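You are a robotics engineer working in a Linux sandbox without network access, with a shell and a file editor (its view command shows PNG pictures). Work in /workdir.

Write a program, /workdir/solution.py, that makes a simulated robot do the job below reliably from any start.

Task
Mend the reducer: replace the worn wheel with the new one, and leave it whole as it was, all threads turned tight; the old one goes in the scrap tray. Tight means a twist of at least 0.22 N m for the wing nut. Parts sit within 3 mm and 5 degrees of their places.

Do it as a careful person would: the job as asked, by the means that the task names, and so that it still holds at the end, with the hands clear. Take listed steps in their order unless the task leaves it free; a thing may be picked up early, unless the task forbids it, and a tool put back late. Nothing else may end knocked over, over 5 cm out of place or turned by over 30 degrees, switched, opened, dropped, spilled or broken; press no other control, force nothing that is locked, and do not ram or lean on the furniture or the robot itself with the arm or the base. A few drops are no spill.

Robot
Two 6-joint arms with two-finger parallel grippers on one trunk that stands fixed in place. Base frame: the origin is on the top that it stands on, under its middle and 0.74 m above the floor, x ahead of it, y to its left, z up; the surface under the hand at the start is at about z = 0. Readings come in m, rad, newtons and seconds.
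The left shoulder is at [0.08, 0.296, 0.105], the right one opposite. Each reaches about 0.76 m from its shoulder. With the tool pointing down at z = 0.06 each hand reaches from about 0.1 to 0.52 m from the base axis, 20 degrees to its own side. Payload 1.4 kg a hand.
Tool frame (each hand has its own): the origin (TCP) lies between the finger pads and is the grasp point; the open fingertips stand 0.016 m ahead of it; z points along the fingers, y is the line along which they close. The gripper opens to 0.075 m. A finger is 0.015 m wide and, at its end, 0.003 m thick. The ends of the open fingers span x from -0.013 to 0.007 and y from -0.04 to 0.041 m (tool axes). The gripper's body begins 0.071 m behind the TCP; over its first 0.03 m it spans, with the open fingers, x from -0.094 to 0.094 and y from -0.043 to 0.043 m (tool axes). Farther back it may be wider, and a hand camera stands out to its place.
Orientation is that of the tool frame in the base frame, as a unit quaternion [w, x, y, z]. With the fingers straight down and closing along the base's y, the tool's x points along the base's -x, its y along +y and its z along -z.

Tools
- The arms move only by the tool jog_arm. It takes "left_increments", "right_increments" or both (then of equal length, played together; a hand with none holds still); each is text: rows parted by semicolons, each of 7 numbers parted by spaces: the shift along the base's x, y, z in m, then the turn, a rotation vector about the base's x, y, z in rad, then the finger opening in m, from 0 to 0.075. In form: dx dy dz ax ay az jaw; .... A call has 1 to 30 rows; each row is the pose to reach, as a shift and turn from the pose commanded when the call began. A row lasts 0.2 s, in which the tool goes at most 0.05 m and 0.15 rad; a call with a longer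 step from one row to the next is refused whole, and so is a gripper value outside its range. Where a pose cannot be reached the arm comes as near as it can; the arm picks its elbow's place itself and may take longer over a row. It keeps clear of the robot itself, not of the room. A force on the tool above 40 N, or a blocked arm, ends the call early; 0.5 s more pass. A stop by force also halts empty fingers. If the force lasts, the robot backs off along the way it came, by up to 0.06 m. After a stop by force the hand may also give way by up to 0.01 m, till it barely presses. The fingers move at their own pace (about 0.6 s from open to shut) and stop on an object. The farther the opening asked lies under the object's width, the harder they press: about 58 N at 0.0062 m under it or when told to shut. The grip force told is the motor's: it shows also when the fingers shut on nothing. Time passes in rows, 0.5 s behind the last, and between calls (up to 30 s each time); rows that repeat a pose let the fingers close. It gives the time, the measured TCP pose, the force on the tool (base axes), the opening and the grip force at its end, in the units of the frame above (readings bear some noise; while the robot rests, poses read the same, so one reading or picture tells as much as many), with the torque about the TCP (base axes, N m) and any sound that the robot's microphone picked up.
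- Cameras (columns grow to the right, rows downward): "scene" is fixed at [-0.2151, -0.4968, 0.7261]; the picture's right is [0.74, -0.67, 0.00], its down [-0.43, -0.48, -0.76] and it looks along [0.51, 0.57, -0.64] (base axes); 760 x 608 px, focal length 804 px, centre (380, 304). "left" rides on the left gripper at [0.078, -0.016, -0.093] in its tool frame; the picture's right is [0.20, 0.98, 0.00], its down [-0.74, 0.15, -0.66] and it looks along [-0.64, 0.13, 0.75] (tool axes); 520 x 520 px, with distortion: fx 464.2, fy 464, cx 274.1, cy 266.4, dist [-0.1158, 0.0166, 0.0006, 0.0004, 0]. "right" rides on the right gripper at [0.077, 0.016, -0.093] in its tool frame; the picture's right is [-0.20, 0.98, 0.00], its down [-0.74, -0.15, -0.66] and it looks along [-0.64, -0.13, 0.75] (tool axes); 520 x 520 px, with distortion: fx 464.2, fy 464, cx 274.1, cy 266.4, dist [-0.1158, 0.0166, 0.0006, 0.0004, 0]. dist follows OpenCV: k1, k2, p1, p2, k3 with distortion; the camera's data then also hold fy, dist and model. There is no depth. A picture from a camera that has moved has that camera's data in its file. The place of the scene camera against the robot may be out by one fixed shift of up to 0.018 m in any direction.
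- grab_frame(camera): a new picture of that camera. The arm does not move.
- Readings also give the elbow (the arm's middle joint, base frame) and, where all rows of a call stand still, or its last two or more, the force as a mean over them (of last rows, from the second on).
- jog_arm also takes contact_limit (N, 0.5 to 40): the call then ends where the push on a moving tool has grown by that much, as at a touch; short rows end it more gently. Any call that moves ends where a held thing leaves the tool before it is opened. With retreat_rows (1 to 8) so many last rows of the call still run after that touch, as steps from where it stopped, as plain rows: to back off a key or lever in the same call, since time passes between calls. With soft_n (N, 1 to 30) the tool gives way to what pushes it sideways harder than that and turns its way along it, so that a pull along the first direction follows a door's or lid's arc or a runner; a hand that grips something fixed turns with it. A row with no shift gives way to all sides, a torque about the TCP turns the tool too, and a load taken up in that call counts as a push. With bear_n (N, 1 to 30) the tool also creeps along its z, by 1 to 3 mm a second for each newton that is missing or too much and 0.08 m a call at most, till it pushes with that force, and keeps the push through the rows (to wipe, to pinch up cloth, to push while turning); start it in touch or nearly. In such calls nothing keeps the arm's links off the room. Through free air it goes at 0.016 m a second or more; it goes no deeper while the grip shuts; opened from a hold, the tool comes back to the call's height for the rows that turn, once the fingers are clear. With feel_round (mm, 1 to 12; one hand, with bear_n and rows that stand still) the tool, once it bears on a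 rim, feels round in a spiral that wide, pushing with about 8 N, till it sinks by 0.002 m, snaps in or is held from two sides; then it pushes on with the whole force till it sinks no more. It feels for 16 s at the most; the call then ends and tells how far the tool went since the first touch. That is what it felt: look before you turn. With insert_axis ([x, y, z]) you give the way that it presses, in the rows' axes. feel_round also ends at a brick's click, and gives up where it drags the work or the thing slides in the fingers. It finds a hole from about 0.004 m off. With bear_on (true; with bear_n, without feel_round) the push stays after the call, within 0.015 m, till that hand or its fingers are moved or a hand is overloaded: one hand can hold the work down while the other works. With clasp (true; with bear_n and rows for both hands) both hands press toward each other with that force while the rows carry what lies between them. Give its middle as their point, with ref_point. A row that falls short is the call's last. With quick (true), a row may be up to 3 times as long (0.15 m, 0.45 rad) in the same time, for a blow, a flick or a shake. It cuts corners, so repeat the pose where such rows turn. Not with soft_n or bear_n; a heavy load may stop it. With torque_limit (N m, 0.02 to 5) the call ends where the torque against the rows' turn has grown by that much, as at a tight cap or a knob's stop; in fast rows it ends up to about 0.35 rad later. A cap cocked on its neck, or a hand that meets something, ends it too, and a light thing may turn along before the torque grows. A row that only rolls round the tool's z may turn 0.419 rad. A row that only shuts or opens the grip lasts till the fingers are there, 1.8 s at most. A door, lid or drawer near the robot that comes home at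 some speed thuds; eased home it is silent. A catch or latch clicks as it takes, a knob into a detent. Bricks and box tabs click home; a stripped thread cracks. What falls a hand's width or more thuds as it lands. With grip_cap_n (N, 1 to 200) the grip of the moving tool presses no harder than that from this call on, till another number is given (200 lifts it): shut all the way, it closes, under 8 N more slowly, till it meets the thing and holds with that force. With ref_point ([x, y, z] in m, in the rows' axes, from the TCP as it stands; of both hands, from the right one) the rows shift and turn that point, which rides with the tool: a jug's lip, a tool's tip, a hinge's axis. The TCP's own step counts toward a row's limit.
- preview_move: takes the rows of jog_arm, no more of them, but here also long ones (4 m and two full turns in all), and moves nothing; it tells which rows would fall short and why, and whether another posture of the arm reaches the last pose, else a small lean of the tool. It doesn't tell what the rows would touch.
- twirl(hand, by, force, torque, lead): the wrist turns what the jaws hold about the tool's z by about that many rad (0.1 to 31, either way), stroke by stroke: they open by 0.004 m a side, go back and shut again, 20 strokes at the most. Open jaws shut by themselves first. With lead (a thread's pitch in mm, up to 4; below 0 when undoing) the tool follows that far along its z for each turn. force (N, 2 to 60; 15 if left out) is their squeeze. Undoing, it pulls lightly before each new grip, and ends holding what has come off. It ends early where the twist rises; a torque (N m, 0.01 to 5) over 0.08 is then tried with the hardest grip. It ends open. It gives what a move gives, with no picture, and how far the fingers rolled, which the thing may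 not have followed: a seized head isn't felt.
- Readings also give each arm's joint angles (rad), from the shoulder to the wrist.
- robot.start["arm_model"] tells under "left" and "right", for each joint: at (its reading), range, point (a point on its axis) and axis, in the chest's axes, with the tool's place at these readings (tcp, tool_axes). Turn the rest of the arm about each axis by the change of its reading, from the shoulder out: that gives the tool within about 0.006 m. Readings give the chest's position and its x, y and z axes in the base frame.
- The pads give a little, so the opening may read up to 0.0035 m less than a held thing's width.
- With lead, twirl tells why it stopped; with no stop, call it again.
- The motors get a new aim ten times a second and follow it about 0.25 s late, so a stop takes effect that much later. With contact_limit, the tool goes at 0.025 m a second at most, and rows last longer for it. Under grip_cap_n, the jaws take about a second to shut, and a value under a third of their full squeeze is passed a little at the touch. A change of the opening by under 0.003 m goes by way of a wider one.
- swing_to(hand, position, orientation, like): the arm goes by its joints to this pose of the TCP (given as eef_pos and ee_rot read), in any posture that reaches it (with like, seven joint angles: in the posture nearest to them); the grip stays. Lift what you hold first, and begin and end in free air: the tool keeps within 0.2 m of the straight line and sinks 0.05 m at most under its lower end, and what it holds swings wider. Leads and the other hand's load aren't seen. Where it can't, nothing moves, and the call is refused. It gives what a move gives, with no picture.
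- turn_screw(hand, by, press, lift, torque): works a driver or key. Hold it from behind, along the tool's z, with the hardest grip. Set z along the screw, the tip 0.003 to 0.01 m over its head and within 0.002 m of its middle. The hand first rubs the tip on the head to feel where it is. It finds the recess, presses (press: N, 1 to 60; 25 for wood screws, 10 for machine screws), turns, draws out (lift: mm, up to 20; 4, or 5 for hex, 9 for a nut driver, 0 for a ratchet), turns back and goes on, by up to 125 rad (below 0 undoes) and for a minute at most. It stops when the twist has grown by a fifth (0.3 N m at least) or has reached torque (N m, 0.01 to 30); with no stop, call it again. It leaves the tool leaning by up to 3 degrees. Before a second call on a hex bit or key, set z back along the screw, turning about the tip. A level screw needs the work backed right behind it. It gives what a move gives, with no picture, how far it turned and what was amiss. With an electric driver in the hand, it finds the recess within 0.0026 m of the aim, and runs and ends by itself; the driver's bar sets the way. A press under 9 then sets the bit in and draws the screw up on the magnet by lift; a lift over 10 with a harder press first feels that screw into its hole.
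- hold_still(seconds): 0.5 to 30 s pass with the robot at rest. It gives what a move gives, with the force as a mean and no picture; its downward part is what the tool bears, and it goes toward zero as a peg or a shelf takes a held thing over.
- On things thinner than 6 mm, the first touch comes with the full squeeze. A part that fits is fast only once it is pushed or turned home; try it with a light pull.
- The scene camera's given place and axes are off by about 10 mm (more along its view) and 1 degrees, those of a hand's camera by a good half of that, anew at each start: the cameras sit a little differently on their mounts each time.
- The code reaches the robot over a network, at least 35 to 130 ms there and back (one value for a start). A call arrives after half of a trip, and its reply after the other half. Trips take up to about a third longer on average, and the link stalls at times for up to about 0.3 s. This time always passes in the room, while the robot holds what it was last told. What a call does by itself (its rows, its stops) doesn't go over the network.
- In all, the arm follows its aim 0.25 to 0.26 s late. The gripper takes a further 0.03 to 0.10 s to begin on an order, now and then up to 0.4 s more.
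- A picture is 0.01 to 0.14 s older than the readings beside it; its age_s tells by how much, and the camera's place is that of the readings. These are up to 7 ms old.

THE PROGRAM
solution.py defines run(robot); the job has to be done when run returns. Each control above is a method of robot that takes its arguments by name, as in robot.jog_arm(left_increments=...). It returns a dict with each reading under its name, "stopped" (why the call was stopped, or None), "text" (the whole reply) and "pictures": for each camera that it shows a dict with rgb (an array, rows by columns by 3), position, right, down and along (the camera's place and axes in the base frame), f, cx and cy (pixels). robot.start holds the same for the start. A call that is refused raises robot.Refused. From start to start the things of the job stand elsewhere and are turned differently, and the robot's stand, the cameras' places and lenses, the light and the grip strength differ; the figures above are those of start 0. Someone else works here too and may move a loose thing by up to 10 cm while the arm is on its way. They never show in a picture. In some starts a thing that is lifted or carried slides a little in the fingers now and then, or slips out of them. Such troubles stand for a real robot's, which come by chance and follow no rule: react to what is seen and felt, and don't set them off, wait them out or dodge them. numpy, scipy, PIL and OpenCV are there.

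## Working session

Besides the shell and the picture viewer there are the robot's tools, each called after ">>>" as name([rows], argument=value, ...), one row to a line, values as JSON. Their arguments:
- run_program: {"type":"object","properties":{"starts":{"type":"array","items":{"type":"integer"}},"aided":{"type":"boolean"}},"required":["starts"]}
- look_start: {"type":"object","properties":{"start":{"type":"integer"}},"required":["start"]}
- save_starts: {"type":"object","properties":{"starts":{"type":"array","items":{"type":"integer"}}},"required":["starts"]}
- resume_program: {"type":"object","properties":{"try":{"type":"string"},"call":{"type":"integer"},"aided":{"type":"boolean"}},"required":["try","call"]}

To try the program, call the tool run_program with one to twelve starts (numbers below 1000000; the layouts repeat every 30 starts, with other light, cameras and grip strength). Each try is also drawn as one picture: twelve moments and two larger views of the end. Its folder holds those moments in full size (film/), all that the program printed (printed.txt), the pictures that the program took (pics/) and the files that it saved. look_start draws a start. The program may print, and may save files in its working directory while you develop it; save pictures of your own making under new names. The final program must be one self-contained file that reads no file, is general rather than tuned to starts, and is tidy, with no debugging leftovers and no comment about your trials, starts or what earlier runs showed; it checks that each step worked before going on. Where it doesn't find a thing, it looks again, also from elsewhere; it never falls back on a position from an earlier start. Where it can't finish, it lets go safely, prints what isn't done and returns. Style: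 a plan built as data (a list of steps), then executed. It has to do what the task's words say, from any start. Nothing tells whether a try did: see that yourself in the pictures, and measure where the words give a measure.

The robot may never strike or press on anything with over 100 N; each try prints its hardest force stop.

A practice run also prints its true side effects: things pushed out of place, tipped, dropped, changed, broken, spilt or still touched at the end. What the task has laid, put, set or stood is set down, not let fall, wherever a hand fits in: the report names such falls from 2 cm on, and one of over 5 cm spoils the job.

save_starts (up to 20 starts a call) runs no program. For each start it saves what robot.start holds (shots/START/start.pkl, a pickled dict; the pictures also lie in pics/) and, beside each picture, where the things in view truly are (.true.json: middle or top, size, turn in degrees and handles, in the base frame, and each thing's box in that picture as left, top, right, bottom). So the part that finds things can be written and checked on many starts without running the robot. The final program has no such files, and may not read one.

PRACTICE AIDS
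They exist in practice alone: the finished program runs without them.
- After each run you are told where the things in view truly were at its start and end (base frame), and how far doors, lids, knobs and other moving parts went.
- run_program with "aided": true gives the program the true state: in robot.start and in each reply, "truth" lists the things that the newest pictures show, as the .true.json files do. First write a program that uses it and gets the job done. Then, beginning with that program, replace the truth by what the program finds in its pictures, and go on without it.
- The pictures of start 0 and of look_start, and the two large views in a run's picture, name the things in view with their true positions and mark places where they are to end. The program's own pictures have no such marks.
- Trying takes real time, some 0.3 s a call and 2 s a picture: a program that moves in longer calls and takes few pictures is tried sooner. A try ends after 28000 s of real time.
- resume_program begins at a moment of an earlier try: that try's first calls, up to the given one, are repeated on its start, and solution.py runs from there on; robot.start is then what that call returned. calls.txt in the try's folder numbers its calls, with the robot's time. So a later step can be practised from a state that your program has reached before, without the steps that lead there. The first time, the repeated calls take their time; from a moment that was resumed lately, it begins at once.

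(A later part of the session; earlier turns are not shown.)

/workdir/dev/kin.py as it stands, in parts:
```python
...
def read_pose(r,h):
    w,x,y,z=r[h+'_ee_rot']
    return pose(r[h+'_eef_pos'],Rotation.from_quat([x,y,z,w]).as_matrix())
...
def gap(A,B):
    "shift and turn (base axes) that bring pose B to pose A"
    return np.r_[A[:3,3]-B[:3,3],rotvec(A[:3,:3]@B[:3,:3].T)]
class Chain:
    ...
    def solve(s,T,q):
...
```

View /workdir/pics/a.png

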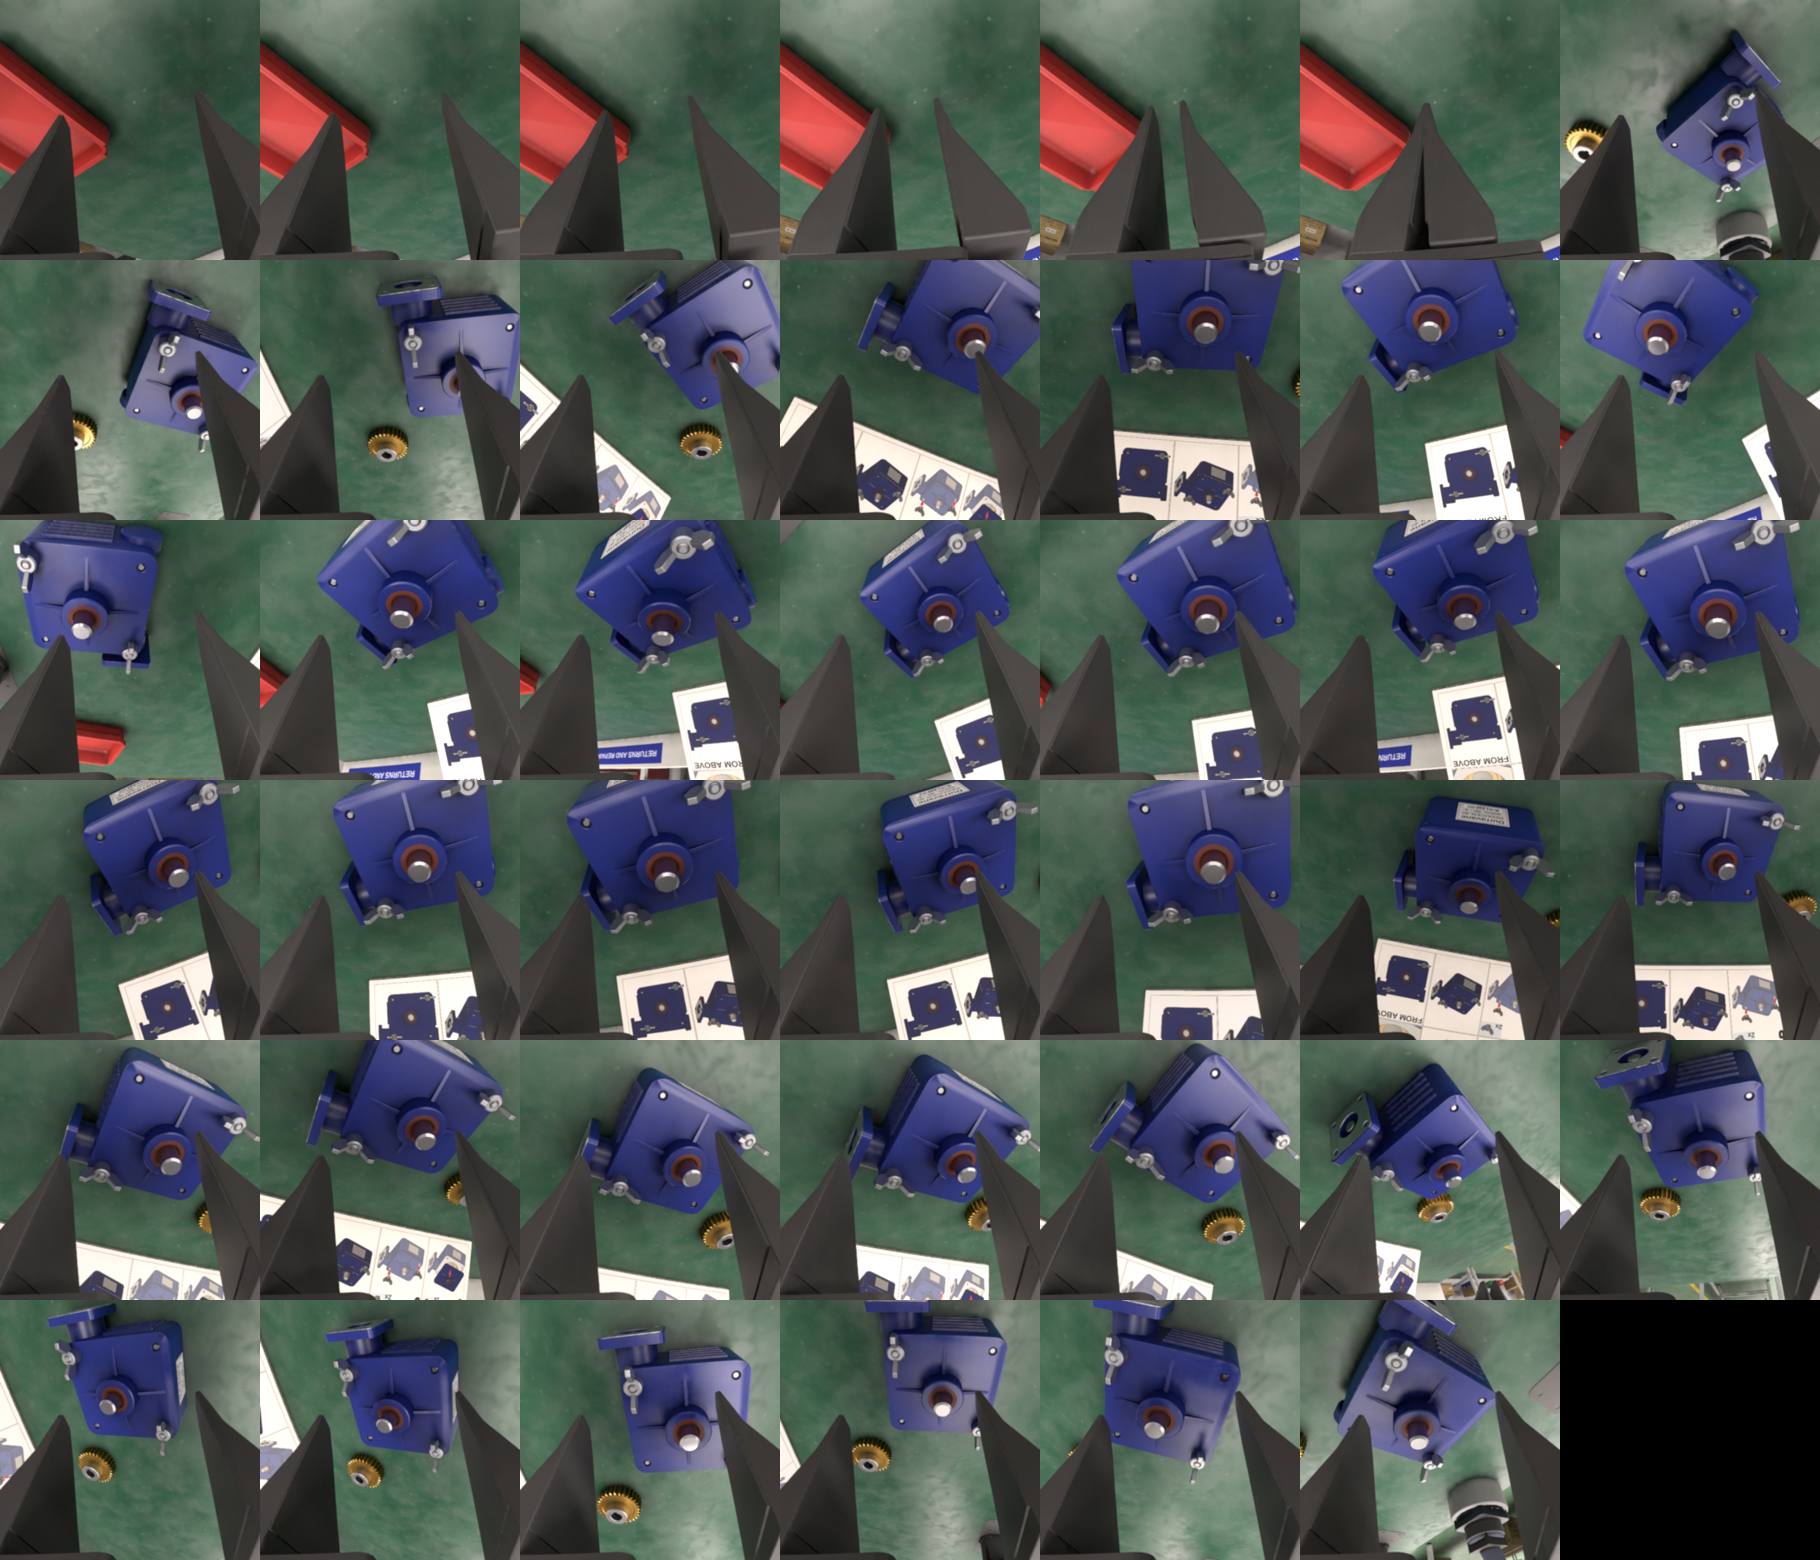

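```bash
cd /workdir; cat > dev/fric.py <<'EOF'
import sys,pickle; sys.path.insert(0,'dev')
from kin import *
np.set_printoptions(precision=1,suppress=True,linewidth=200)
log=pickle.load(open(sys.argv[1],'rb')); S=log[0][1]; ch={h:Chain(S,h) for h in ['left','right']}
prev={h:(read_pose(S,h),read_pose(S,h)) for h in ch}; t=0
for i,e in enumerate(log):
    if e[0]=='jog':
        _,h,T,r=e; Tr=read_pose(r,h)
        if i<42 or 84<i<110 or 118<i<134: print(i,'%.1f'%(r['t']-t),gap(T,prev[h][0])*1000,'err',gap(T,Tr)*1000)
        prev[h]=(T,Tr); t=r['t']
print({k for e in log if e[0]=='jog' for k in e[3]})
EOF
python3 dev/fric.py runs/004_start15/log.pkl
```

```text
1 2.2 [-147.5   64.3    2.5    9.3   -0.1  898. ] err [-0.9  1.8  0.  -0.1 -4.5 15.6]
2 1.3 [0. 0. 0. 0. 0. 0.] err [-0.8  1.4  0.1 -0.1 -4.5 11.2]
4 1.5 [0. 0. 0. 0. 0. 0.] err [-0.1  1.7  0.1 -0.1 -4.5  9.4]
6 1.6 [0. 0. 0. 0. 0. 0.] err [ 0.2  1.5  0.2 -0.1 -4.5  8.5]
8 1.5 [0. 0. 0. 0. 0. 0.] err [ 0.3  1.3  0.2 -0.1 -4.5  8.5]
10 1.6 [0. 0. 0. 0. 0. 0.] err [ 0.2  1.4  0.2 -0.1 -4.5  6.7]
12 1.5 [0. 0. 0. 0. 0. 0.] err [ 0.   1.5  0.1 -0.1 -4.5  2.2]
14 2.2 [ -30.  -80.   60.    0.    0. -900.] err [ -2.3  -4.6  10.8   6.   -4.  -78. ]
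15 4.7 [   80.1  -105.    -30.     -0.      0.  -2534.1] err [ -4.   -6.9   3.   12.    1.7 -73.3]
17 1.7 [-15.5  13.7   0.    0.   -0.  475. ] err [ -3.3  -5.5   3.4  10.6   1.7 -58. ]
19 1.8 [-20.    5.2   0.    0.   -0.  475. ] err [ -2.5  -5.3   5.7   8.5  -2.9 -55.7]
21 1.8 [-20.2  -4.6   0.    0.   -0.  475. ] err [ -2.9  -4.8   6.5   5.1  -3.2 -50.2]
23 1.7 [-15.8 -13.3   0.    0.   -0.  475. ] err [ -3.9  -4.3   6.3   2.5   1.3 -62.1]
25 1.7 [ -8.  -19.1  -0.    0.   -0.  475. ] err [ -4.7  -4.3   6.5   2.   -0.2 -55.1]
27 1.8 [  1.6 -20.6  -0.    0.   -0.  475. ] err [ -4.7  -3.8   5.8  -0.9   5.9 -62.4]
29 1.7 [ 10.9 -17.6  -0.    0.   -0.  475. ] err [ -4.3  -5.2   6.3  -0.8   1.8 -63. ]
31 1.8 [ 17.7 -10.7  -0.    0.   -0.  475. ] err [ -3.4  -5.2   7.1  -1.2   1.6 -63.9]
33 2.4 [ -48.1   30.6  -12.5  -60.9 -148.1 -750. ] err [ -4.4  -5.7   5.2  -4.7  -0.9 -65.3]
35 1.4 [-18.6  -7.8  -6.8 111.6 -74.5 -57.9] err [ -4.7  -4.5   4.5  20.4   4.  -61.9]
37 1.1 [ -6.6   2.7  20.2  -6.5 -50.8 -48. ] err [ -3.8  -7.1  10.1   7.9 -10.9 -72. ]
39 1.4 [ 33.6   0.5 -13.8 -69.7 236.1 -59.1] err [ -0.3  -7.6   8.7 -10.5  -2.4 -68.8]
41 1.3 [ -17.3   -6.3    3.   154.  -155.3  -68.2] err [ -4.6  -4.7   9.   10.4   1.2 -64.5]
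85 4.2 [ -29.5  -27.7   20.6  167.3  204.8 2340.7] err [ -1.5  -3.7   8.    2.    4.  -56. ]
86 0.8 [-11.6   5.7 -11.3  79.1  52.4  -1.3] err [ -5.9  -3.3   3.9  15.4  22.9 -62.9]
88 0.8 [  1.5  -0.8   1.4 -10.7  -6.7   0.4] err [ -4.1  -4.4   5.7   2.8  13.9 -64.7]
90 0.8 [  1.5  -0.8   1.4 -10.7  -6.8   0.3] err [ -2.7  -5.4   7.1  -7.6   4.7 -64.5]
92 1.0 [  1.5  -0.8   1.5 -10.6  -6.9   0.2] err [ -2.1  -5.8   8.6 -14.    3.5 -66.2]
94 0.8 [  1.5  -0.8   1.5 -10.6  -7.    0.2] err [ -1.3  -6.9  10.1 -20.3  -5.8 -66.2]
96 0.8 [  1.5  -0.8   1.5 -10.5  -7.1   0.1] err [ -1.3  -6.8  10.1 -16.6  -5.1 -68.1]
98 0.9 [  1.5  -0.7   1.6 -10.4  -7.1   0.1] err [ -0.3  -7.4  11.3 -20.8 -10.7 -58.1]
100 0.9 [  1.5  -0.7   1.6 -10.4  -7.2   0. ] err [  0.3  -7.2  10.8 -21.  -14.2 -60. ]
102 0.8 [  1.5  -0.7   1.6 -10.3  -7.3  -0. ] err [ -0.2  -6.8  10.5 -13.   -7.8 -62.1]
104 0.8 [-1.5  0.7 -1.6 10.3  7.3  0. ] err [ -1.7  -6.5   9.   -4.9  -2.2 -62. ]
106 0.8 [-1.5  0.7 -1.6 10.4  7.2 -0. ] err [ -2.8  -5.7   7.4   3.2   5.3 -60. ]
108 0.9 [-1.5  0.7 -1.6 10.4  7.1 -0.1] err [ -3.5  -4.9   6.1   9.5  12.8 -60.1]
120 0.8 [ 11.6  -5.7  11.3 -79.1 -52.4   1.3] err [  0.5  -8.2  11.3 -20.  -14.  -62. ]
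122 0.9 [0. 0. 0. 0. 0. 0.] err [ -0.4  -7.6  10.4 -18.  -12.  -64. ]
124 0.8 [0. 0. 0. 0. 0. 0.] err [ -0.5  -7.6  10.3 -18.  -12.  -64. ]
126 1.0 [-4.6  2.2 -4.7 31.3 21.5 -0.2] err [ -3.7  -4.9   5.8   6.5  10.5 -64.2]
128 0.9 [  4.6  -2.2   4.7 -31.3 -21.5   0.2] err [ -0.4  -7.1   9.6 -18.  -10.  -64. ]
130 0.8 [-7.7  3.7 -7.7 52.4 35.5 -0.6] err [ -5.8  -4.5   3.2  11.2  23.1 -62.3]
132 0.8 [  7.7  -3.7   7.7 -52.4 -35.5   0.6] err [ -1.1  -7.5  10.4 -18.  -14.  -62. ]
{'right_eef_pos', 't', "left joints allow a turn about the tool's z of", 'left_grip_width', 'chest axes', 'stopped', 'left_moment', 'text', 'left_force', 'pictures', 'left_ee_rot', 'left_joint angles', 'right_ee_rot', 'chest position', 'left_grasp_force', 'right_joint angles', 'left_elbow', 'left_mean force', 'right_grip_width', 'left hand out of reach, approached as far as the arm can', 'left_eef_pos', 'right_force', 'right_elbow', 'right_moment', 'right_mean force', 'right_grasp_force'}
```

```bash
cd /workdir; python3 -c "
import pickle
for s in [15,23,8]:
  log=pickle.load(open(f'runs/004_start{s}/log.pkl','rb'))
  for i,e in enumerate(log):
    if e[0]=='jog':
        x=[l for l in e[3]['text'].split('\n') if not l.startswith(('t:','left_','right_','chest')) and 'joints allow' not in l]
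        if x or (s==15 and i in (12,14)): print(s,i,x,e[3][e[1]+'_joint angles'],e[3]['stopped'])
"
```

```text
15 12 [] [-0.401, -0.131, 0.0, 1.969, 1.309, 1.573, 0.496] None
15 14 ['left hand out of reach, approached as far as the arm can: row 7 (row 7: joint 4 at its end (1 is at the shoulder); short by 0.009 m and 0.07 rad)'] [0.052, -0.23, 0.0, 1.854, 1.524, 1.566, 0.131] None
23 14 ['left hand out of reach, approached as far as the arm can: row 7 (row 7: joint 4 at its end (1 is at the shoulder); short by 0.01 m and 0.07 rad)'] [0.054, -0.229, 0.0, 1.85, 1.525, 1.566, 0.129] None
23 149 ['right hand out of reach, approached as far as the arm can: row 7 (row 7: joint 4 at its end (1 is at the shoulder); short by 0.011 m and 0.105 rad)'] [0.026, -0.22, 0.0, 1.845, 1.524, 1.566, 0.133] None
8 14 ['right hand out of reach, approached as far as the arm can: row 7 (row 7: joint 4 at its end (1 is at the shoulder); short by 0.012 m and 0.105 rad)'] [0.03, -0.223, 0.0, 1.848, 1.524, 1.567, 0.138] None
```

```bash
cd /workdir; python3 -c "
import pickle,numpy as np
from PIL import Image
log=pickle.load(open('runs/004_start8/log.pkl','rb'))
P=[e[4]['rgb'] for e in log if e[0]=='pic']
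log=pickle.load(open('runs/004_start15/log.pkl','rb'))
Q=[e[4]['rgb'] for e in log if e[0]=='pic']
g=lambda a:Image.fromarray((255*(a/255.)**0.7).astype('uint8'))
W=Image.new('RGB',(2000,1000))
W.paste(g(P[37]).crop((100,0,440,340)).resize((1000,1000),Image.BICUBIC),(0,0))
W.paste(g(Q[37]).crop((70,0,410,340)).resize((1000,1000),Image.BICUBIC),(1000,0))
W.save('pics/a.png')"
```

```text
(no output)
```

View /workdir/pics/a.png

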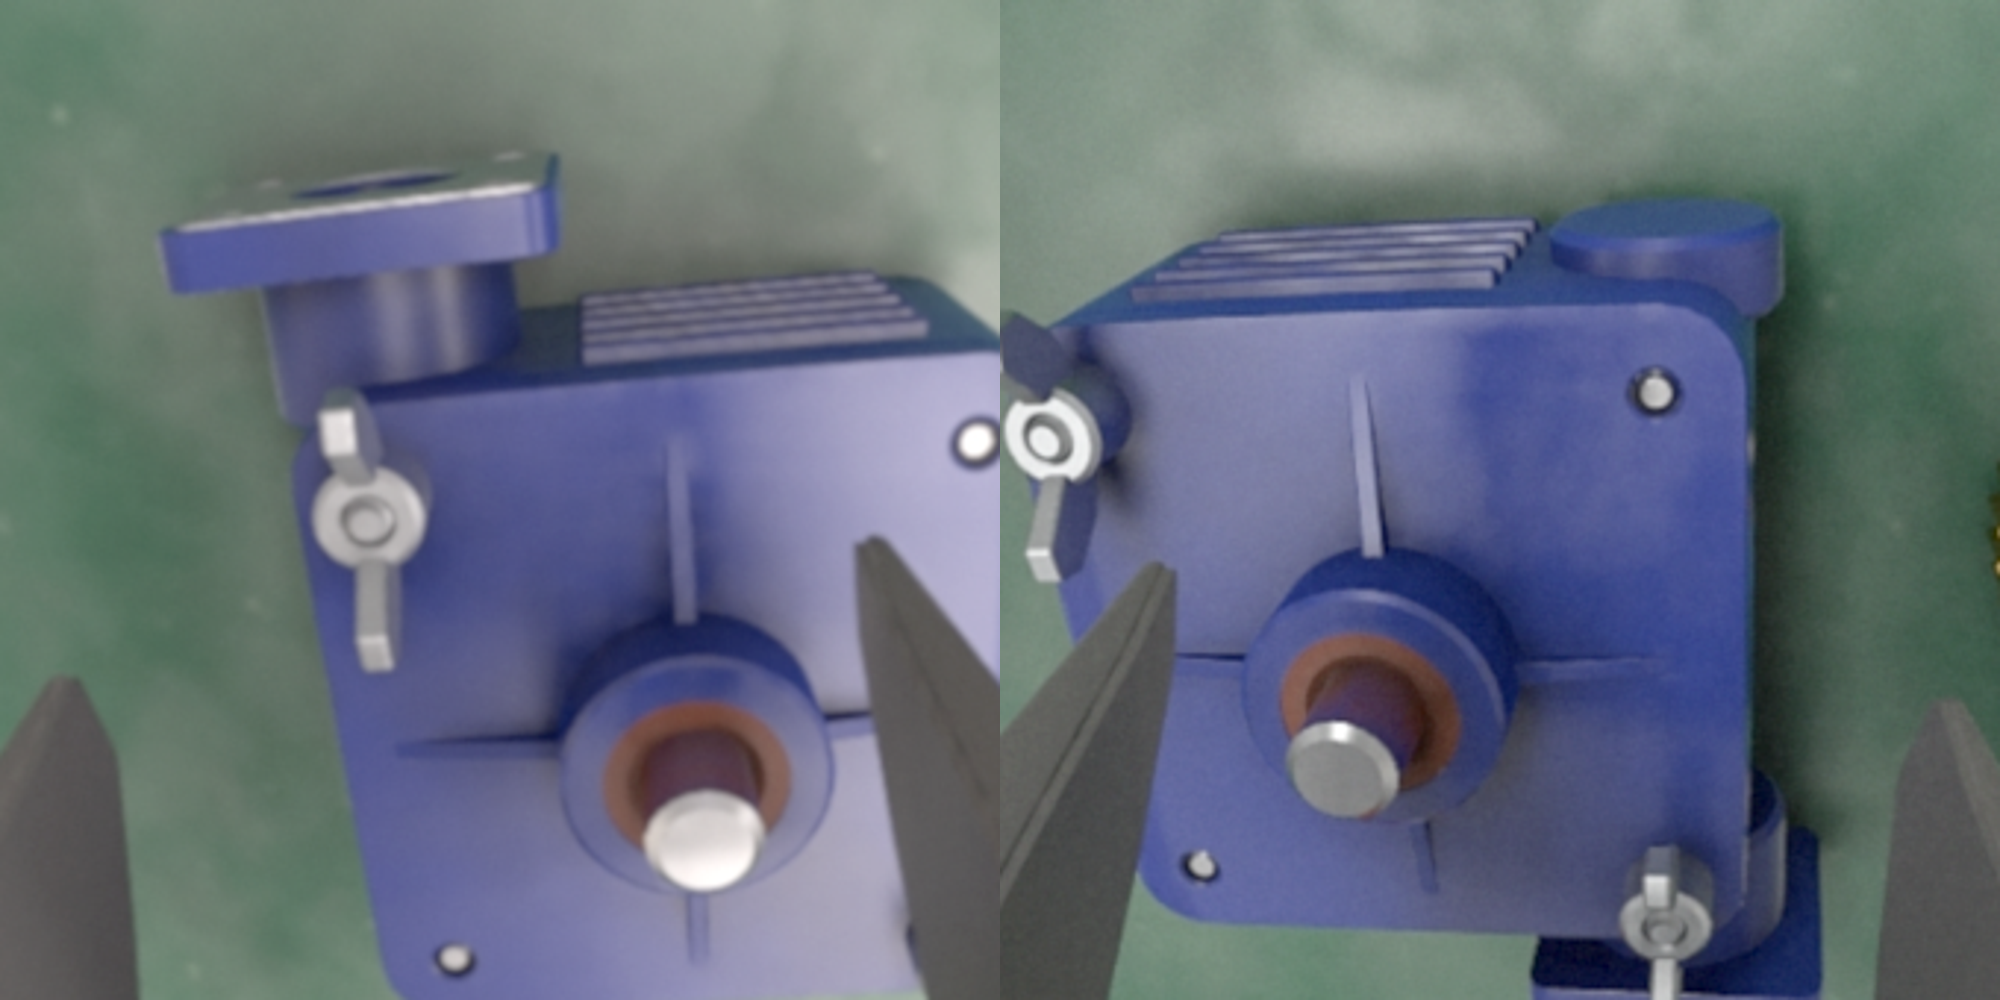

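```bash
cd /workdir; python3 -c "
import pickle,numpy as np
from PIL import Image
log=pickle.load(open('runs/004_start15/log.pkl','rb'))
Q=[e[4]['rgb'] for e in log if e[0]=='pic']
print([e[3]['left_grip_width'] for e in log if e[0]=='pic'][:7])
g=lambda a:Image.fromarray((255*np.clip(a/150.,0,1)**0.8).astype('uint8'))
W=Image.new('RGB',(2080,1400))
W.paste(g(Q[0]).crop((0,120,520,520)).resize((1040,800),Image.BICUBIC),(0,0))
W.paste(g(Q[4]).crop((0,120,520,520)).resize((1040,800),Image.BICUBIC),(1040,0))
W.paste(g(np.array(Image.open('shots/13/pics/000_scene.png').convert('RGB'))).crop((0,240,200,440)).resize((600,600),Image.BICUBIC),(0,800))
W.paste(g(np.array(Image.open('shots/26/pics/000_scene.png').convert('RGB'))).crop((530,210,730,410)).resize((600,600),Image.BICUBIC),(600,800))
W.paste(g(np.array(Image.open('shots/32/pics/000_scene.png').convert('RGB'))).crop((280,20,480,220)).resize((600,600),Image.BICUBIC),(1200,800))
W.save('pics/a.png')"
```

```text
[0.0749, 0.06, 0.0451, 0.03, 0.0149, 0.0, 0.0749]
```

View /workdir/pics/a.png

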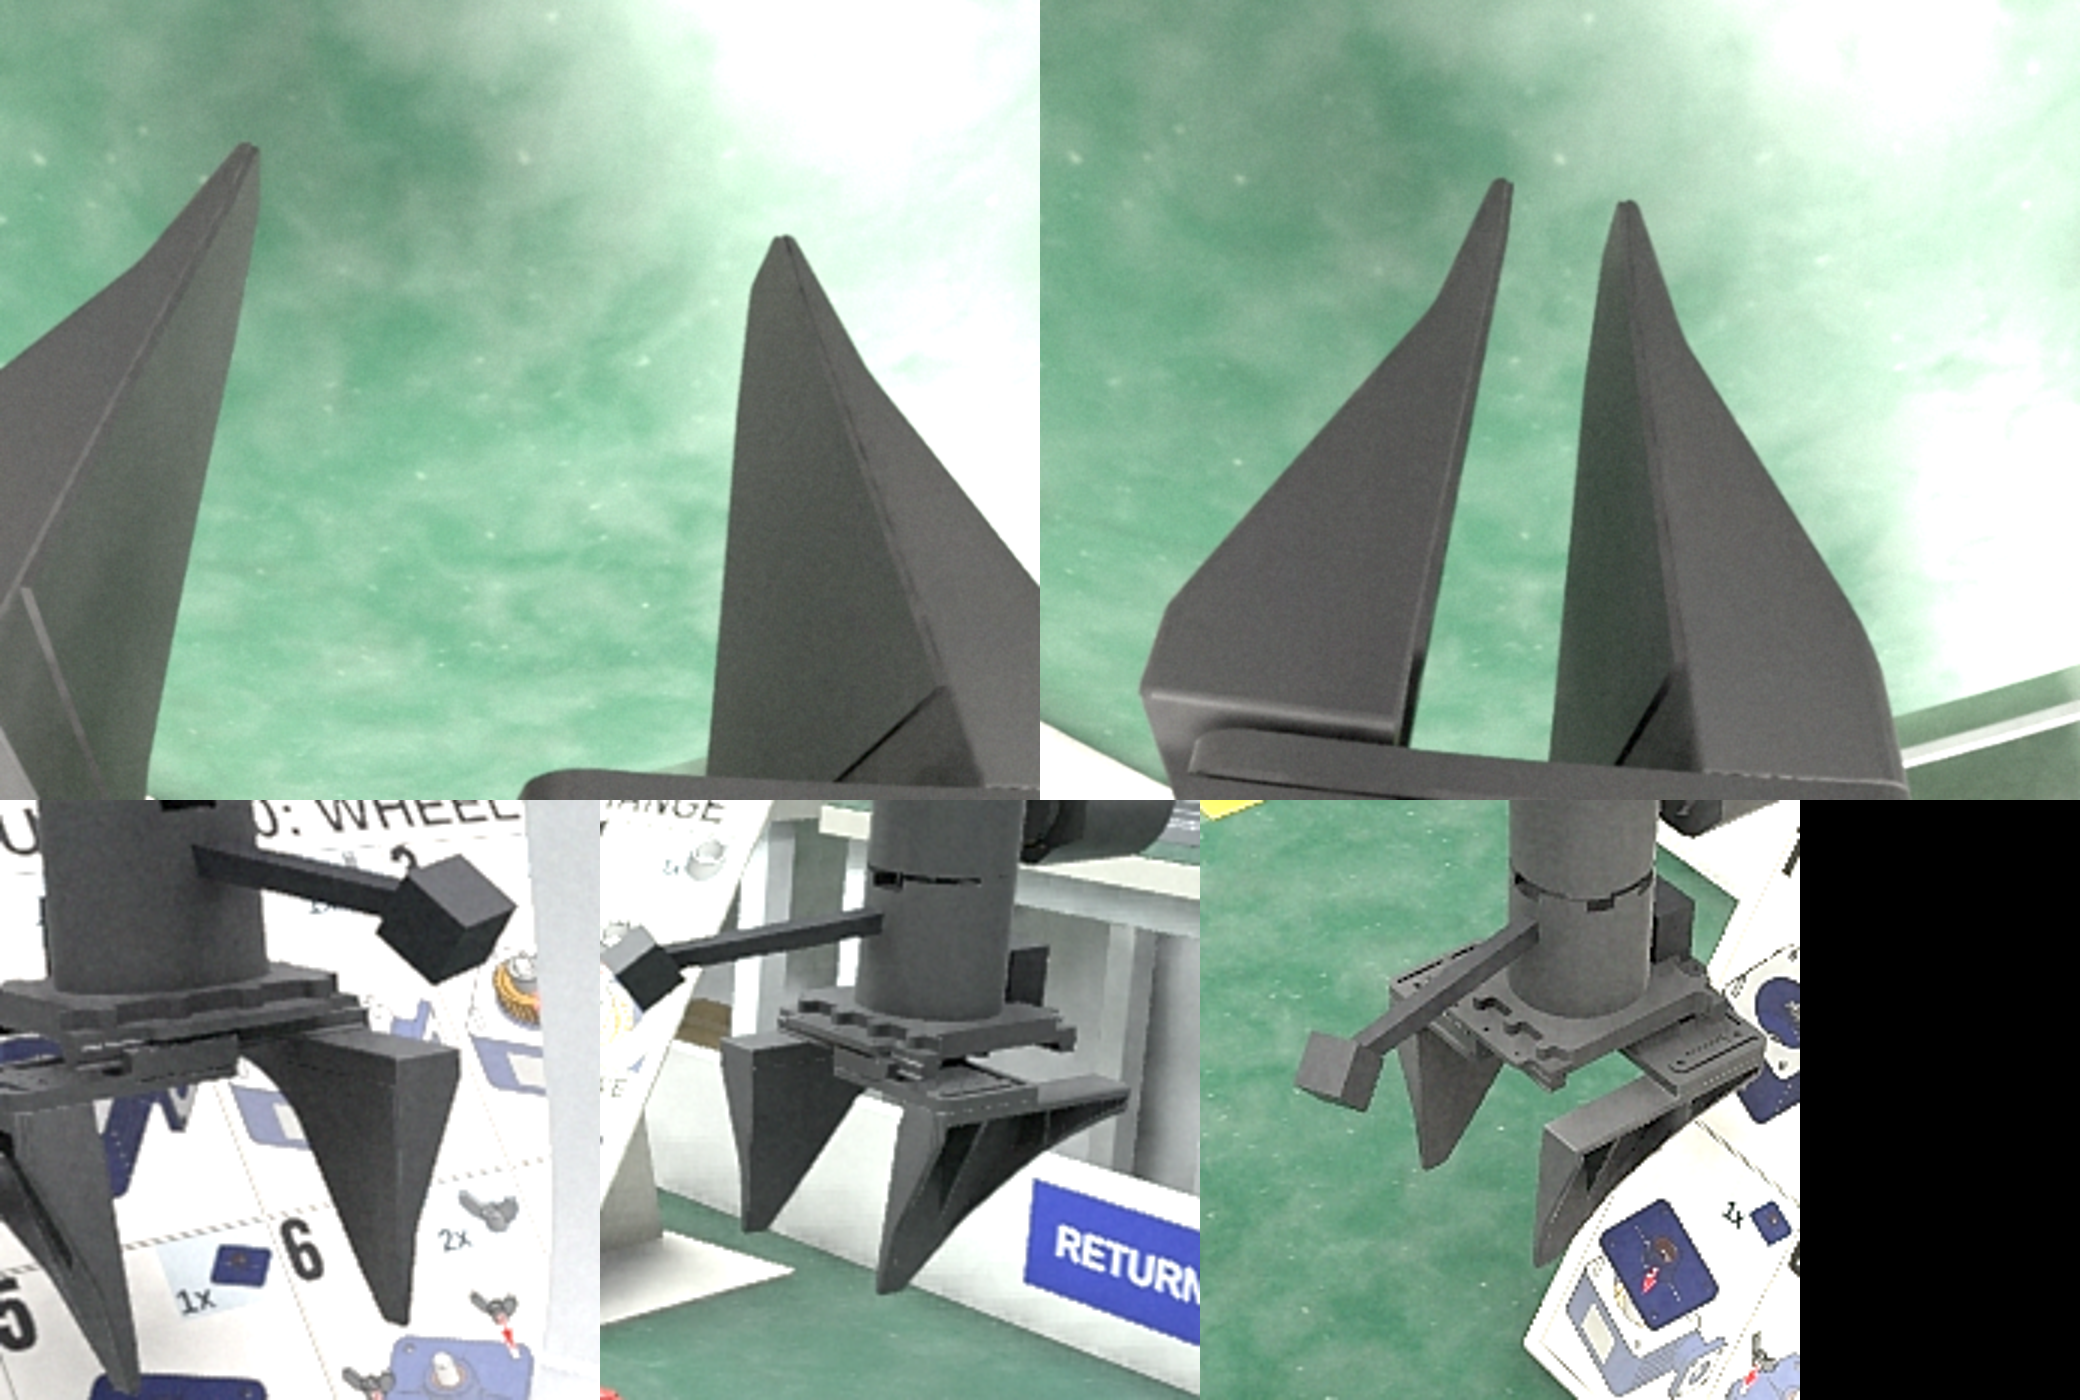

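```bash
mkdir -p /workdir/src; cd /workdir; cat > src/a_geometry.py <<'EOF'
"""Change the worn wheel of a worm reducer.

Lengths are in millimetres and angles in radians; metres appear only in the
calls to the robot.  A pose is a 4 x 4 matrix.
"""
import itertools

import cv2
import numpy as np
from scipy.optimize import least_squares
from scipy.spatial import ConvexHull
from scipy.spatial.transform import Rotation


# ---------------------------------------------------------------- geometry

DEG = np.pi / 180
UP = np.array([0.0, 0.0, 1.0])
DOWN = np.diag([-1.0, 1.0, -1.0])


class Trouble(Exception):
    """A step did not work."""


def rot(vector):
    return cv2.Rodrigues(np.asarray(vector, float))[0]


def rotvec(R):
    return Rotation.from_matrix(R).as_rotvec()


def rz(angle):
    return rot([0, 0, angle])


def pose(p=(0, 0, 0), R=np.eye(3)):
    T = np.eye(4)
    T[:3, :3], T[:3, 3] = R, p
    return T


def upright(x, y, z=0.0, yaw=0.0):
    return pose([x, y, z], rz(yaw))


def inv(T):
    return pose(-T[:3, :3].T @ T[:3, 3], T[:3, :3].T)


def apply(T, points):
    return np.asarray(points, float) @ T[:3, :3].T + T[:3, 3]


def gap(A, B):
    """The shift and the turn, in outer axes, that bring pose B to pose A."""
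    return np.r_[A[:3, 3] - B[:3, 3], rotvec(A[:3, :3] @ B[:3, :3].T)]


def nudged(T, step):
    """Pose T after a shift and a turn about its own origin, in outer axes."""
    return pose(T[:3, 3] + step[:3], rot(step[3:]) @ T[:3, :3])


def raised(T, height):
    return pose(T[:3, 3] + height * UP, T[:3, :3])


def yaw_of(T):
    return np.arctan2(-T[0, 1], T[1, 1])


def lean_of(T):
    return np.arccos(np.clip(T[2, 2], -1, 1))


def wrap(angle, period=2 * np.pi):
    return (angle + period / 2) % period - period / 2


def norm(vectors):
    return np.linalg.norm(vectors, axis=-1)


def unit(vectors):
    return vectors / np.maximum(norm(vectors), 1e-9)[..., None]


def ring(radius, z, at=(0, 0), count=24):
    """Points of a level circle, counterclockwise."""
    a = np.arange(count) * 2 * np.pi / count
    return np.c_[at[0] + radius * np.cos(a), at[1] + radius * np.sin(a), np.full(count, z)]


def rounded_square(half, radius, z):
    """Points of a level square with round corners, counterclockwise."""
    a = np.linspace(0, np.pi / 2, 6)
    corner = np.c_[half - radius + radius * np.cos(a), half - radius + radius * np.sin(a), np.full(6, z)]
    return np.vstack([corner @ rz(k * np.pi / 2).T for k in range(4)])


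def box(xs, ys, zs):
    return np.array(list(itertools.product(xs, ys, zs)), float)


EOF
cat > src/b_vision.py <<'EOF'
# ---------------------------------------------------------------- pictures

class Shot:
    """One picture with its lens.  `camera` is the best guess of where it was taken."""

    def __init__(self, picture):
        self.rgb = cv2.GaussianBlur(np.asarray(picture["rgb"], np.float32), (0, 0), 0.7)
        self.K = np.array([[picture["f"], 0, picture["cx"]],
                           [0, picture.get("fy", picture["f"]), picture["cy"]], [0, 0, 1]], float)
        self.dist = np.array(picture.get("dist", np.zeros(5)), float)
        axes = np.c_[picture["right"], picture["down"], picture["along"]]
        self.camera = self.told = pose(1000 * np.array(picture["position"]),
                                       Rotation.from_matrix(axes).as_matrix())
        self.clear = np.ones(self.rgb.shape[:2], np.uint8)

    def project(self, points):
        """Pixels of points that are given in the camera's axes."""
        depth = np.maximum(points[..., 2], 1.0)
        x, y = np.clip(points[..., 0] / depth, -2, 2), np.clip(points[..., 1] / depth, -2, 2)
        k1, k2, p1, p2, k3 = self.dist
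        r = x * x + y * y
        scale = 1 + r * (k1 + r * (k2 + r * k3))
        u = x * scale + 2 * p1 * x * y + p2 * (r + 2 * x * x)
        v = y * scale + 2 * p2 * x * y + p1 * (r + 2 * y * y)
        return np.stack([self.K[0, 0] * u + self.K[0, 2], self.K[1, 1] * v + self.K[1, 2]], -1)

    def pixels(self, points):
        return self.project(apply(inv(self.camera), points))

    def on_level(self, pixels, z):
        """Where the rays through these pixels meet the level plane at height z."""
        flat = cv2.undistortPoints(np.asarray(pixels, float).reshape(-1, 1, 2), self.K, self.dist)
        rays = np.c_[flat[:, 0], np.ones(len(flat))] @ self.camera[:3, :3].T
        eye = self.camera[:3, 3]
        return eye + rays * ((z - eye[2]) / np.minimum(rays[:, 2], -1e-3))[:, None]

    def shows(self, pixels):
        """Which pixels lie in the picture and are not covered by the hand."""
        rows, columns = self.clear.shape
        u, v = np.round(pixels[..., 0]).astype(int), np.round(pixels[..., 1]).astype(int)
        inside = (u > 3) & (u < columns - 4) & (v > 3) & (v < rows - 4)
        return inside & (self.clear[np.clip(v, 0, rows - 1), np.clip(u, 0, columns - 1)] > 0)

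    def cover(self, points, margin):
        """Mark what a convex body (camera's axes) hides, and so many pixels round it."""
        hull = cv2.convexHull(np.round(self.project(points)).astype(np.int32))
        cv2.fillConvexPoly(self.clear, hull, 0)
        cv2.polylines(self.clear, [hull], True, 0, 2 * margin + 1)


def sample(image, pixels):
    grid = np.asarray(pixels, np.float32)
    return cv2.remap(image, grid.reshape(-1, grid.shape[-2], 2), None, cv2.INTER_LINEAR,
                     borderMode=cv2.BORDER_REPLICATE).reshape(grid.shape[:-1] + image.shape[2:])


class Shape:
    """The edges of a part that show in a picture, and the convex bodies that hide them."""

    def __init__(self):
        self.edges = np.zeros((0, 10))      # point, direction, side it is seen from, tag
        self.flanks = []
        self.bodies = []
        self.walls = []
        self.tag = 0

    def line(self, points, step=2.0, closed=False, seen_from=None):
        """Add a chain of edges.  seen_from: a direction, or +1 or -1 for the
        outside or inside of a level loop that runs counterclockwise."""
        points = np.asarray(points, float)
        for a, b in zip(points, np.roll(points, -1, 0) if closed else points[1:]):
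            count = max(1, round(norm(b - a) / step))
            along = unit(b - a)
            side = np.zeros(3) if seen_from is None else seen_from
            if np.isscalar(side):
                side = side * np.cross(along, UP)
            middles = a + np.outer((np.arange(count) + 0.5) / count, b - a)
            self.edges = np.vstack([self.edges, np.c_[middles, np.tile(np.r_[along, side, self.tag], (count, 1))]])
        self.tag += 1
        return self

    def circle(self, radius, z, at=(0, 0), count=24, seen_from=None):
        return self.line(ring(radius / np.cos(np.pi / count), z, at, count), 99, True, seen_from)

    def flank(self, radius, low, high, at=(0, 0), step=2.0):
        """Add the two sides of an upright cylinder."""
        self.flanks.append((radius, np.arange(low, high + 0.01, step), np.array(at, float), self.tag))
        self.tag += 1
        return self

    def body(self, *point_sets):
        points = np.vstack(point_sets)
        self.bodies.append(points)
        self.walls.append(np.unique(ConvexHull(points).equations.round(5), axis=0))
        return self

    def post(self, radius, low, high, at=(0, 0)):
        return self.body(ring(radius, low, at), ring(radius, high, at))

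    def hides(self, points, eye):
        """Which points have one of the bodies between themselves and the eye."""
        hidden = np.zeros(len(points), bool)
        for walls in self.walls:
            height = points @ walls[:, :3].T + walls[:, 3] + 0.25
            rate = (eye - points) @ walls[:, :3].T
            reach = -height / np.where(np.abs(rate) < 1e-9, 1e-9, rate)
            enter = np.where(rate < 0, reach, 0).max(1, initial=0)
            hidden |= enter < np.where(rate >= 0, reach, 1).min(1, initial=1)
        return hidden

    def outline(self, eye):
        """Points and directions of the edges that can be seen from the eye."""
        rows = [self.edges[np.sum((eye - self.edges[:, :3]) * self.edges[:, 6:9], 1) >= 0]]
        for radius, heights, at, tag in self.flanks:
            away = eye[:2] - at
            if norm(away) > 2 * radius:
                for side in (-1, 1):
                    a = np.arctan2(away[1], away[0]) + side * np.arccos(radius / norm(away))
                    x, y = at + radius * np.array([np.cos(a), np.sin(a)])
                    rows.append([[x, y, z, 0, 0, 1, 0, 0, 0, tag] for z in heights])
        rows = np.vstack(rows)
        return rows[~self.hides(rows[:, :3], eye)]


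def traced(shot, shape, T, others=()):
    """Visible edge points of a shape at pose T (camera's axes), their pixels and normals.
    others: (shape, pose in the camera's axes) of things that may hide it."""
    rows = shape.outline(inv(T)[:3, 3])
    seen = apply(T, rows[:, :3])
    pixels = shot.project(seen)
    keep = shot.shows(pixels) & (seen[:, 2] > 10)
    for other, place in others:
        keep &= ~other.hides(apply(inv(place), seen), inv(place)[:3, 3])
    rows, pixels = rows[keep], pixels[keep]
    along = unit(shot.project(apply(T, rows[:, :3] + 0.1 * rows[:, 3:6])) - pixels)
    return rows, pixels, np.c_[-along[:, 1], along[:, 0]]


def nearest_edges(shot, pixels, normals, reach):
    """Offset along each normal to the likeliest colour edge, and a weight for its strength."""
    offsets = np.arange(-reach - 1.5, reach + 1.6, 0.5)
    colours = sample(shot.rgb, pixels[:, None] + offsets[:, None] * normals[:, None])
    slope = norm(colours[:, 4:] - colours[:, :-4]) / 2
    light = (colours[:, 3:-3].mean(2) + 40) / 120
    before, middle, after = slope[:, :-2], slope[:, 1:-1], slope[:, 2:]
    strength = np.where((middle >= before) & (middle > after), np.maximum(middle / light - 2.0, 0), 0)
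    strength = strength / (strength + 8)
    places = offsets[3:-3] + 0.25 * (after - before) / np.maximum(2 * middle - before - after, 1e-3)
    best = np.argmax(strength * np.exp(-(offsets[3:-3] / reach) ** 2), 1)
    index = np.arange(len(pixels))
    return np.clip(places[index, best], -reach, reach), strength[index, best]


class Fit:
    """Parameters that lay the edges of shapes on the edges in pictures.

    sights(x) lists (shot, shape, pose in that camera's axes, hiding things).
    The parameters start at zero, with the standard deviations `spread`.
    """

    def __init__(self, sights, spread, reaches=(8, 5, 3, 2, 2), start=None):
        spread = np.asarray(spread, float)
        x = np.zeros(len(spread)) if start is None else np.asarray(start) / spread
        self.score = self.count = 0
        self.information = np.zeros((len(x), len(x)))
        self.detail = []
        for reach in reaches:
            moved = [sights((x + 1e-3 * e) * spread) for e in np.eye(len(x))]
            found = []
            self.detail = []
            for k, (shot, shape, T, others) in enumerate(sights(x * spread)):
                rows, pixels, normals = traced(shot, shape, T, others)
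                if len(rows):
                    rates = [np.sum((shot.project(apply(m[k][2], rows[:, :3])) - pixels) * normals, 1) / 1e-3
                             for m in moved]
                    found.append(np.c_[(*nearest_edges(shot, pixels, normals, reach), *rates)])
                    self.detail.append((shot, rows, pixels, normals, found[-1][:, 0], found[-1][:, 1]))
            if not found:
                self.score = self.count = 0
                break
            found = np.vstack(found)
            offset, strength, J = found[:, 0], found[:, 1], found[:, 2:]
            step = np.zeros(len(x))
            for width in (1.0, 0.7, 0.5, 0.4, 0.4):
                weight = strength / (1 + ((offset - J @ step) / (width * reach)) ** 2) ** 2
                H = J.T @ (J * weight[:, None]) * 2 / reach
                step = np.linalg.solve(H + np.eye(len(x)), J.T @ (weight * offset) * 2 / reach - x)
            x = x + step
            self.count = len(offset)
            self.score = np.mean(np.minimum(2 * strength, 1) * np.exp(-((offset - J @ step) / 1.2) ** 2))
            self.information = H / np.outer(spread, spread)
        self.x = x * spread
        self.doubt = np.sqrt(np.diag(np.linalg.inv(self.information + np.diag(spread ** -2.0))))


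def slide(shot, pixel_sets, reach):
    """Slide outlines (pixels, normals) over the picture, by up to `reach` pixels.
    Gives (score, index of the outline, shift) for each, the best first."""
    if not hasattr(shot, "responses"):
        small = cv2.resize(shot.rgb, None, fx=0.5, fy=0.5, interpolation=cv2.INTER_AREA)
        dx, dy = (cv2.Sobel(small, cv2.CV_32F, *order) / 8 for order in ((1, 0), (0, 1)))
        light = (small.mean(2) + 40) / 120
        whole = np.sum(dx * dx + dy * dy, 2)
        strength = whole / (whole + (9 * light) ** 2) * shot.clear[::2, ::2][:len(small), :small.shape[1]]
        shot.responses = []
        for a in np.arange(12) * np.pi / 12:
            share = np.sum((dx * np.cos(a) + dy * np.sin(a)) ** 2, 2) / (whole + 1e-6)
            spread = cv2.dilate((strength * share ** 6).astype(np.float32), np.ones((2, 2)))
            shot.responses.append(cv2.GaussianBlur(spread, (0, 0), 0.9))
    half, results = int(reach / 2), []
    padded = [np.pad(r, half + 1) for r in shot.responses]
    most = max(len(pixels) for pixels, _ in pixel_sets)
    for index, (pixels, normals) in enumerate(pixel_sets):
        total = np.zeros((2 * half + 1, 2 * half + 1), np.float32)
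        bins = np.round(np.arctan2(normals[:, 1], normals[:, 0]) * 12 / np.pi).astype(int) % 12
        for (u, v), b in zip(np.round(pixels / 2 + 0.25).astype(int) + 1, bins):
            total += padded[b][v:v + 2 * half + 1, u:u + 2 * half + 1]
        v, u = np.unravel_index(np.argmax(total), total.shape)
        results.append((total[v, u] / max(len(pixels), 0.7 * most, 1), index, 2.0 * np.array([u - half, v - half])))
    return sorted(results, key=lambda result: -result[0])


def swung(shot, T, centre, shift):
    """Pose T (camera's axes) turned about the camera so that `centre` moves by `shift` pixels."""
    before = apply(T, centre)
    flat = cv2.undistortPoints((shot.project(before) + shift).reshape(1, 1, 2), shot.K, shot.dist)
    return pose(R=rot(np.cross(unit(before), unit(np.r_[flat[0, 0], 1])))) @ T


EOF
cat > dev/lib.py <<'EOF'
import glob,pickle,sys,os
for _f in sorted(glob.glob('/workdir/src/*.py')): exec(compile(open(_f).read(),_f,'exec'))
from PIL import Image
np.set_printoptions(precision=2,suppress=True,linewidth=200)
def overlay(details,crop=None,scale=2,size=None):
    shot=details[0][0]
    if crop is None:
        P=np.vstack([d[2] for d in details]); c=(P.min(0)+P.max(0))/2; h=(P.max(0)-P.min(0)).max()/2+15; crop=(c[0]-h,c[1]-h,2*h)
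    if size: scale=size/crop[2]
    n=int(round(crop[2]*scale))
    M=np.array([[scale,0,-crop[0]*scale],[0,scale,-crop[1]*scale]],float)
    im=cv2.warpAffine((255*(shot.rgb/255)**0.75).astype('uint8'),M,(n,n),flags=cv2.INTER_CUBIC)
    for _,rows,px,nm,off,st in details:
        for p,o,s in zip(px,off,st):
            q=(p-crop[:2])*scale
            cv2.circle(im,(int(q[0]*16),int(q[1]*16)),20,(0,255,0) if abs(o)<1 and s>0.15 else (255,0,0),-1,cv2.LINE_AA,4)
    return im
def sheet(ims,cols,name='pics/a.png'):
    h,w=ims[0].shape[:2]; W=Image.new('RGB',(cols*w,h*((len(ims)+cols-1)//cols)))
    for i,m in enumerate(ims): W.paste(Image.fromarray(np.asarray(m,'uint8')),((i%cols)*w,(i//cols)*h))
    W.save(name)
def rpose(r,h):
    w,x,y,z=r[h+'_ee_rot']
    return pose(1000*np.array(r[h+'_eef_pos']),Rotation.from_quat([x,y,z,w]).as_matrix())
EOF
cat > dev/fing0.py <<'EOF'
exec(open('dev/lib.py').read())
Ms={}
for h in ['left','right']:
    L=[]
    for s in range(40):
        d=pickle.load(open(f'shots/{s}/start.pkl','rb')); L.append(inv(rpose(d,h))@Shot(d['pictures'][h]).told)
    Ms[h]=pose(np.mean(L,0)[:3,3],Rotation.from_matrix(np.mean(L,0)[:3,:3]).as_matrix()); print(np.round(Ms[h],4).tolist())
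pickle.dump(Ms,open('dev/mounts.pkl','wb'))
log=pickle.load(open('runs/004_start15/log.pkl','rb'))
sh=Shot([e for e in log if e[0]=='pic'][0][4])
# (jaw75 left,right ; jaw15 left,right) in the zoomed sheet
pts={'O0':[(238,146),(794,240),(1491,182),(1637,204)],'O1':[(137,262),(866,368),(1437,302),(1686,342)],'N0':[(258,149),(776,237),(1512,183),(1619,202)],
'F0':[(258,212),(751,290),None,(1602,256)],'O2':[None,None,(1168,607),(1868,640)],'N1':[(24,588),(942,686),(1415,645),(1675,665)]}
for k,v in pts.items():
    def f(x):
        r=[]
        for i,p in enumerate(v):
            if p is None: continue
            uv=np.array([(p[0]%1040)/2,p[1]/2+120]); j=[37.5,7.5][i//2]; sg=[-1,1][i%2]
            r+=list(sh.project(apply(inv(Ms['left']),[x[0],sg*(j+x[1])+x[3],x[2]]))-uv)
        return r+[x[3]*.01]
    s=least_squares(f,[0,0,0,0.]); print(k,s.x,np.abs(s.fun).max())
EOF
python3 dev/fing0.py
```

```text
[[0.2026, -0.7385, -0.6431, 77.4524], [0.9793, 0.1528, 0.1331, -16.051], [-0.0, -0.6568, 0.7541, -93.1486], [0.0, 0.0, 0.0, 1.0]]
[[-0.203, -0.7382, -0.6433, 77.4482], [0.9792, -0.153, -0.1334, 16.0753], [0.0, -0.657, 0.7539, -93.969], [0.0, 0.0, 0.0, 1.0]]
O0 [ 2.68  3.02 15.24 -3.89] 0.7837978654904703
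O1 [  2.69   7.75 -11.28  -3.87] 2.225636650667525
N0 [ 2.66  0.24 15.36 -3.82] 0.4729806385954305
F0 [-7.64 -0.02 14.9  -3.87] 1.2781237616935641
O2 [-35.4   40.03 -31.18  -0.  ] 11.133988571160103
N1 [  2.87   3.93 -54.07  -4.05] 3.0145251282776826
```

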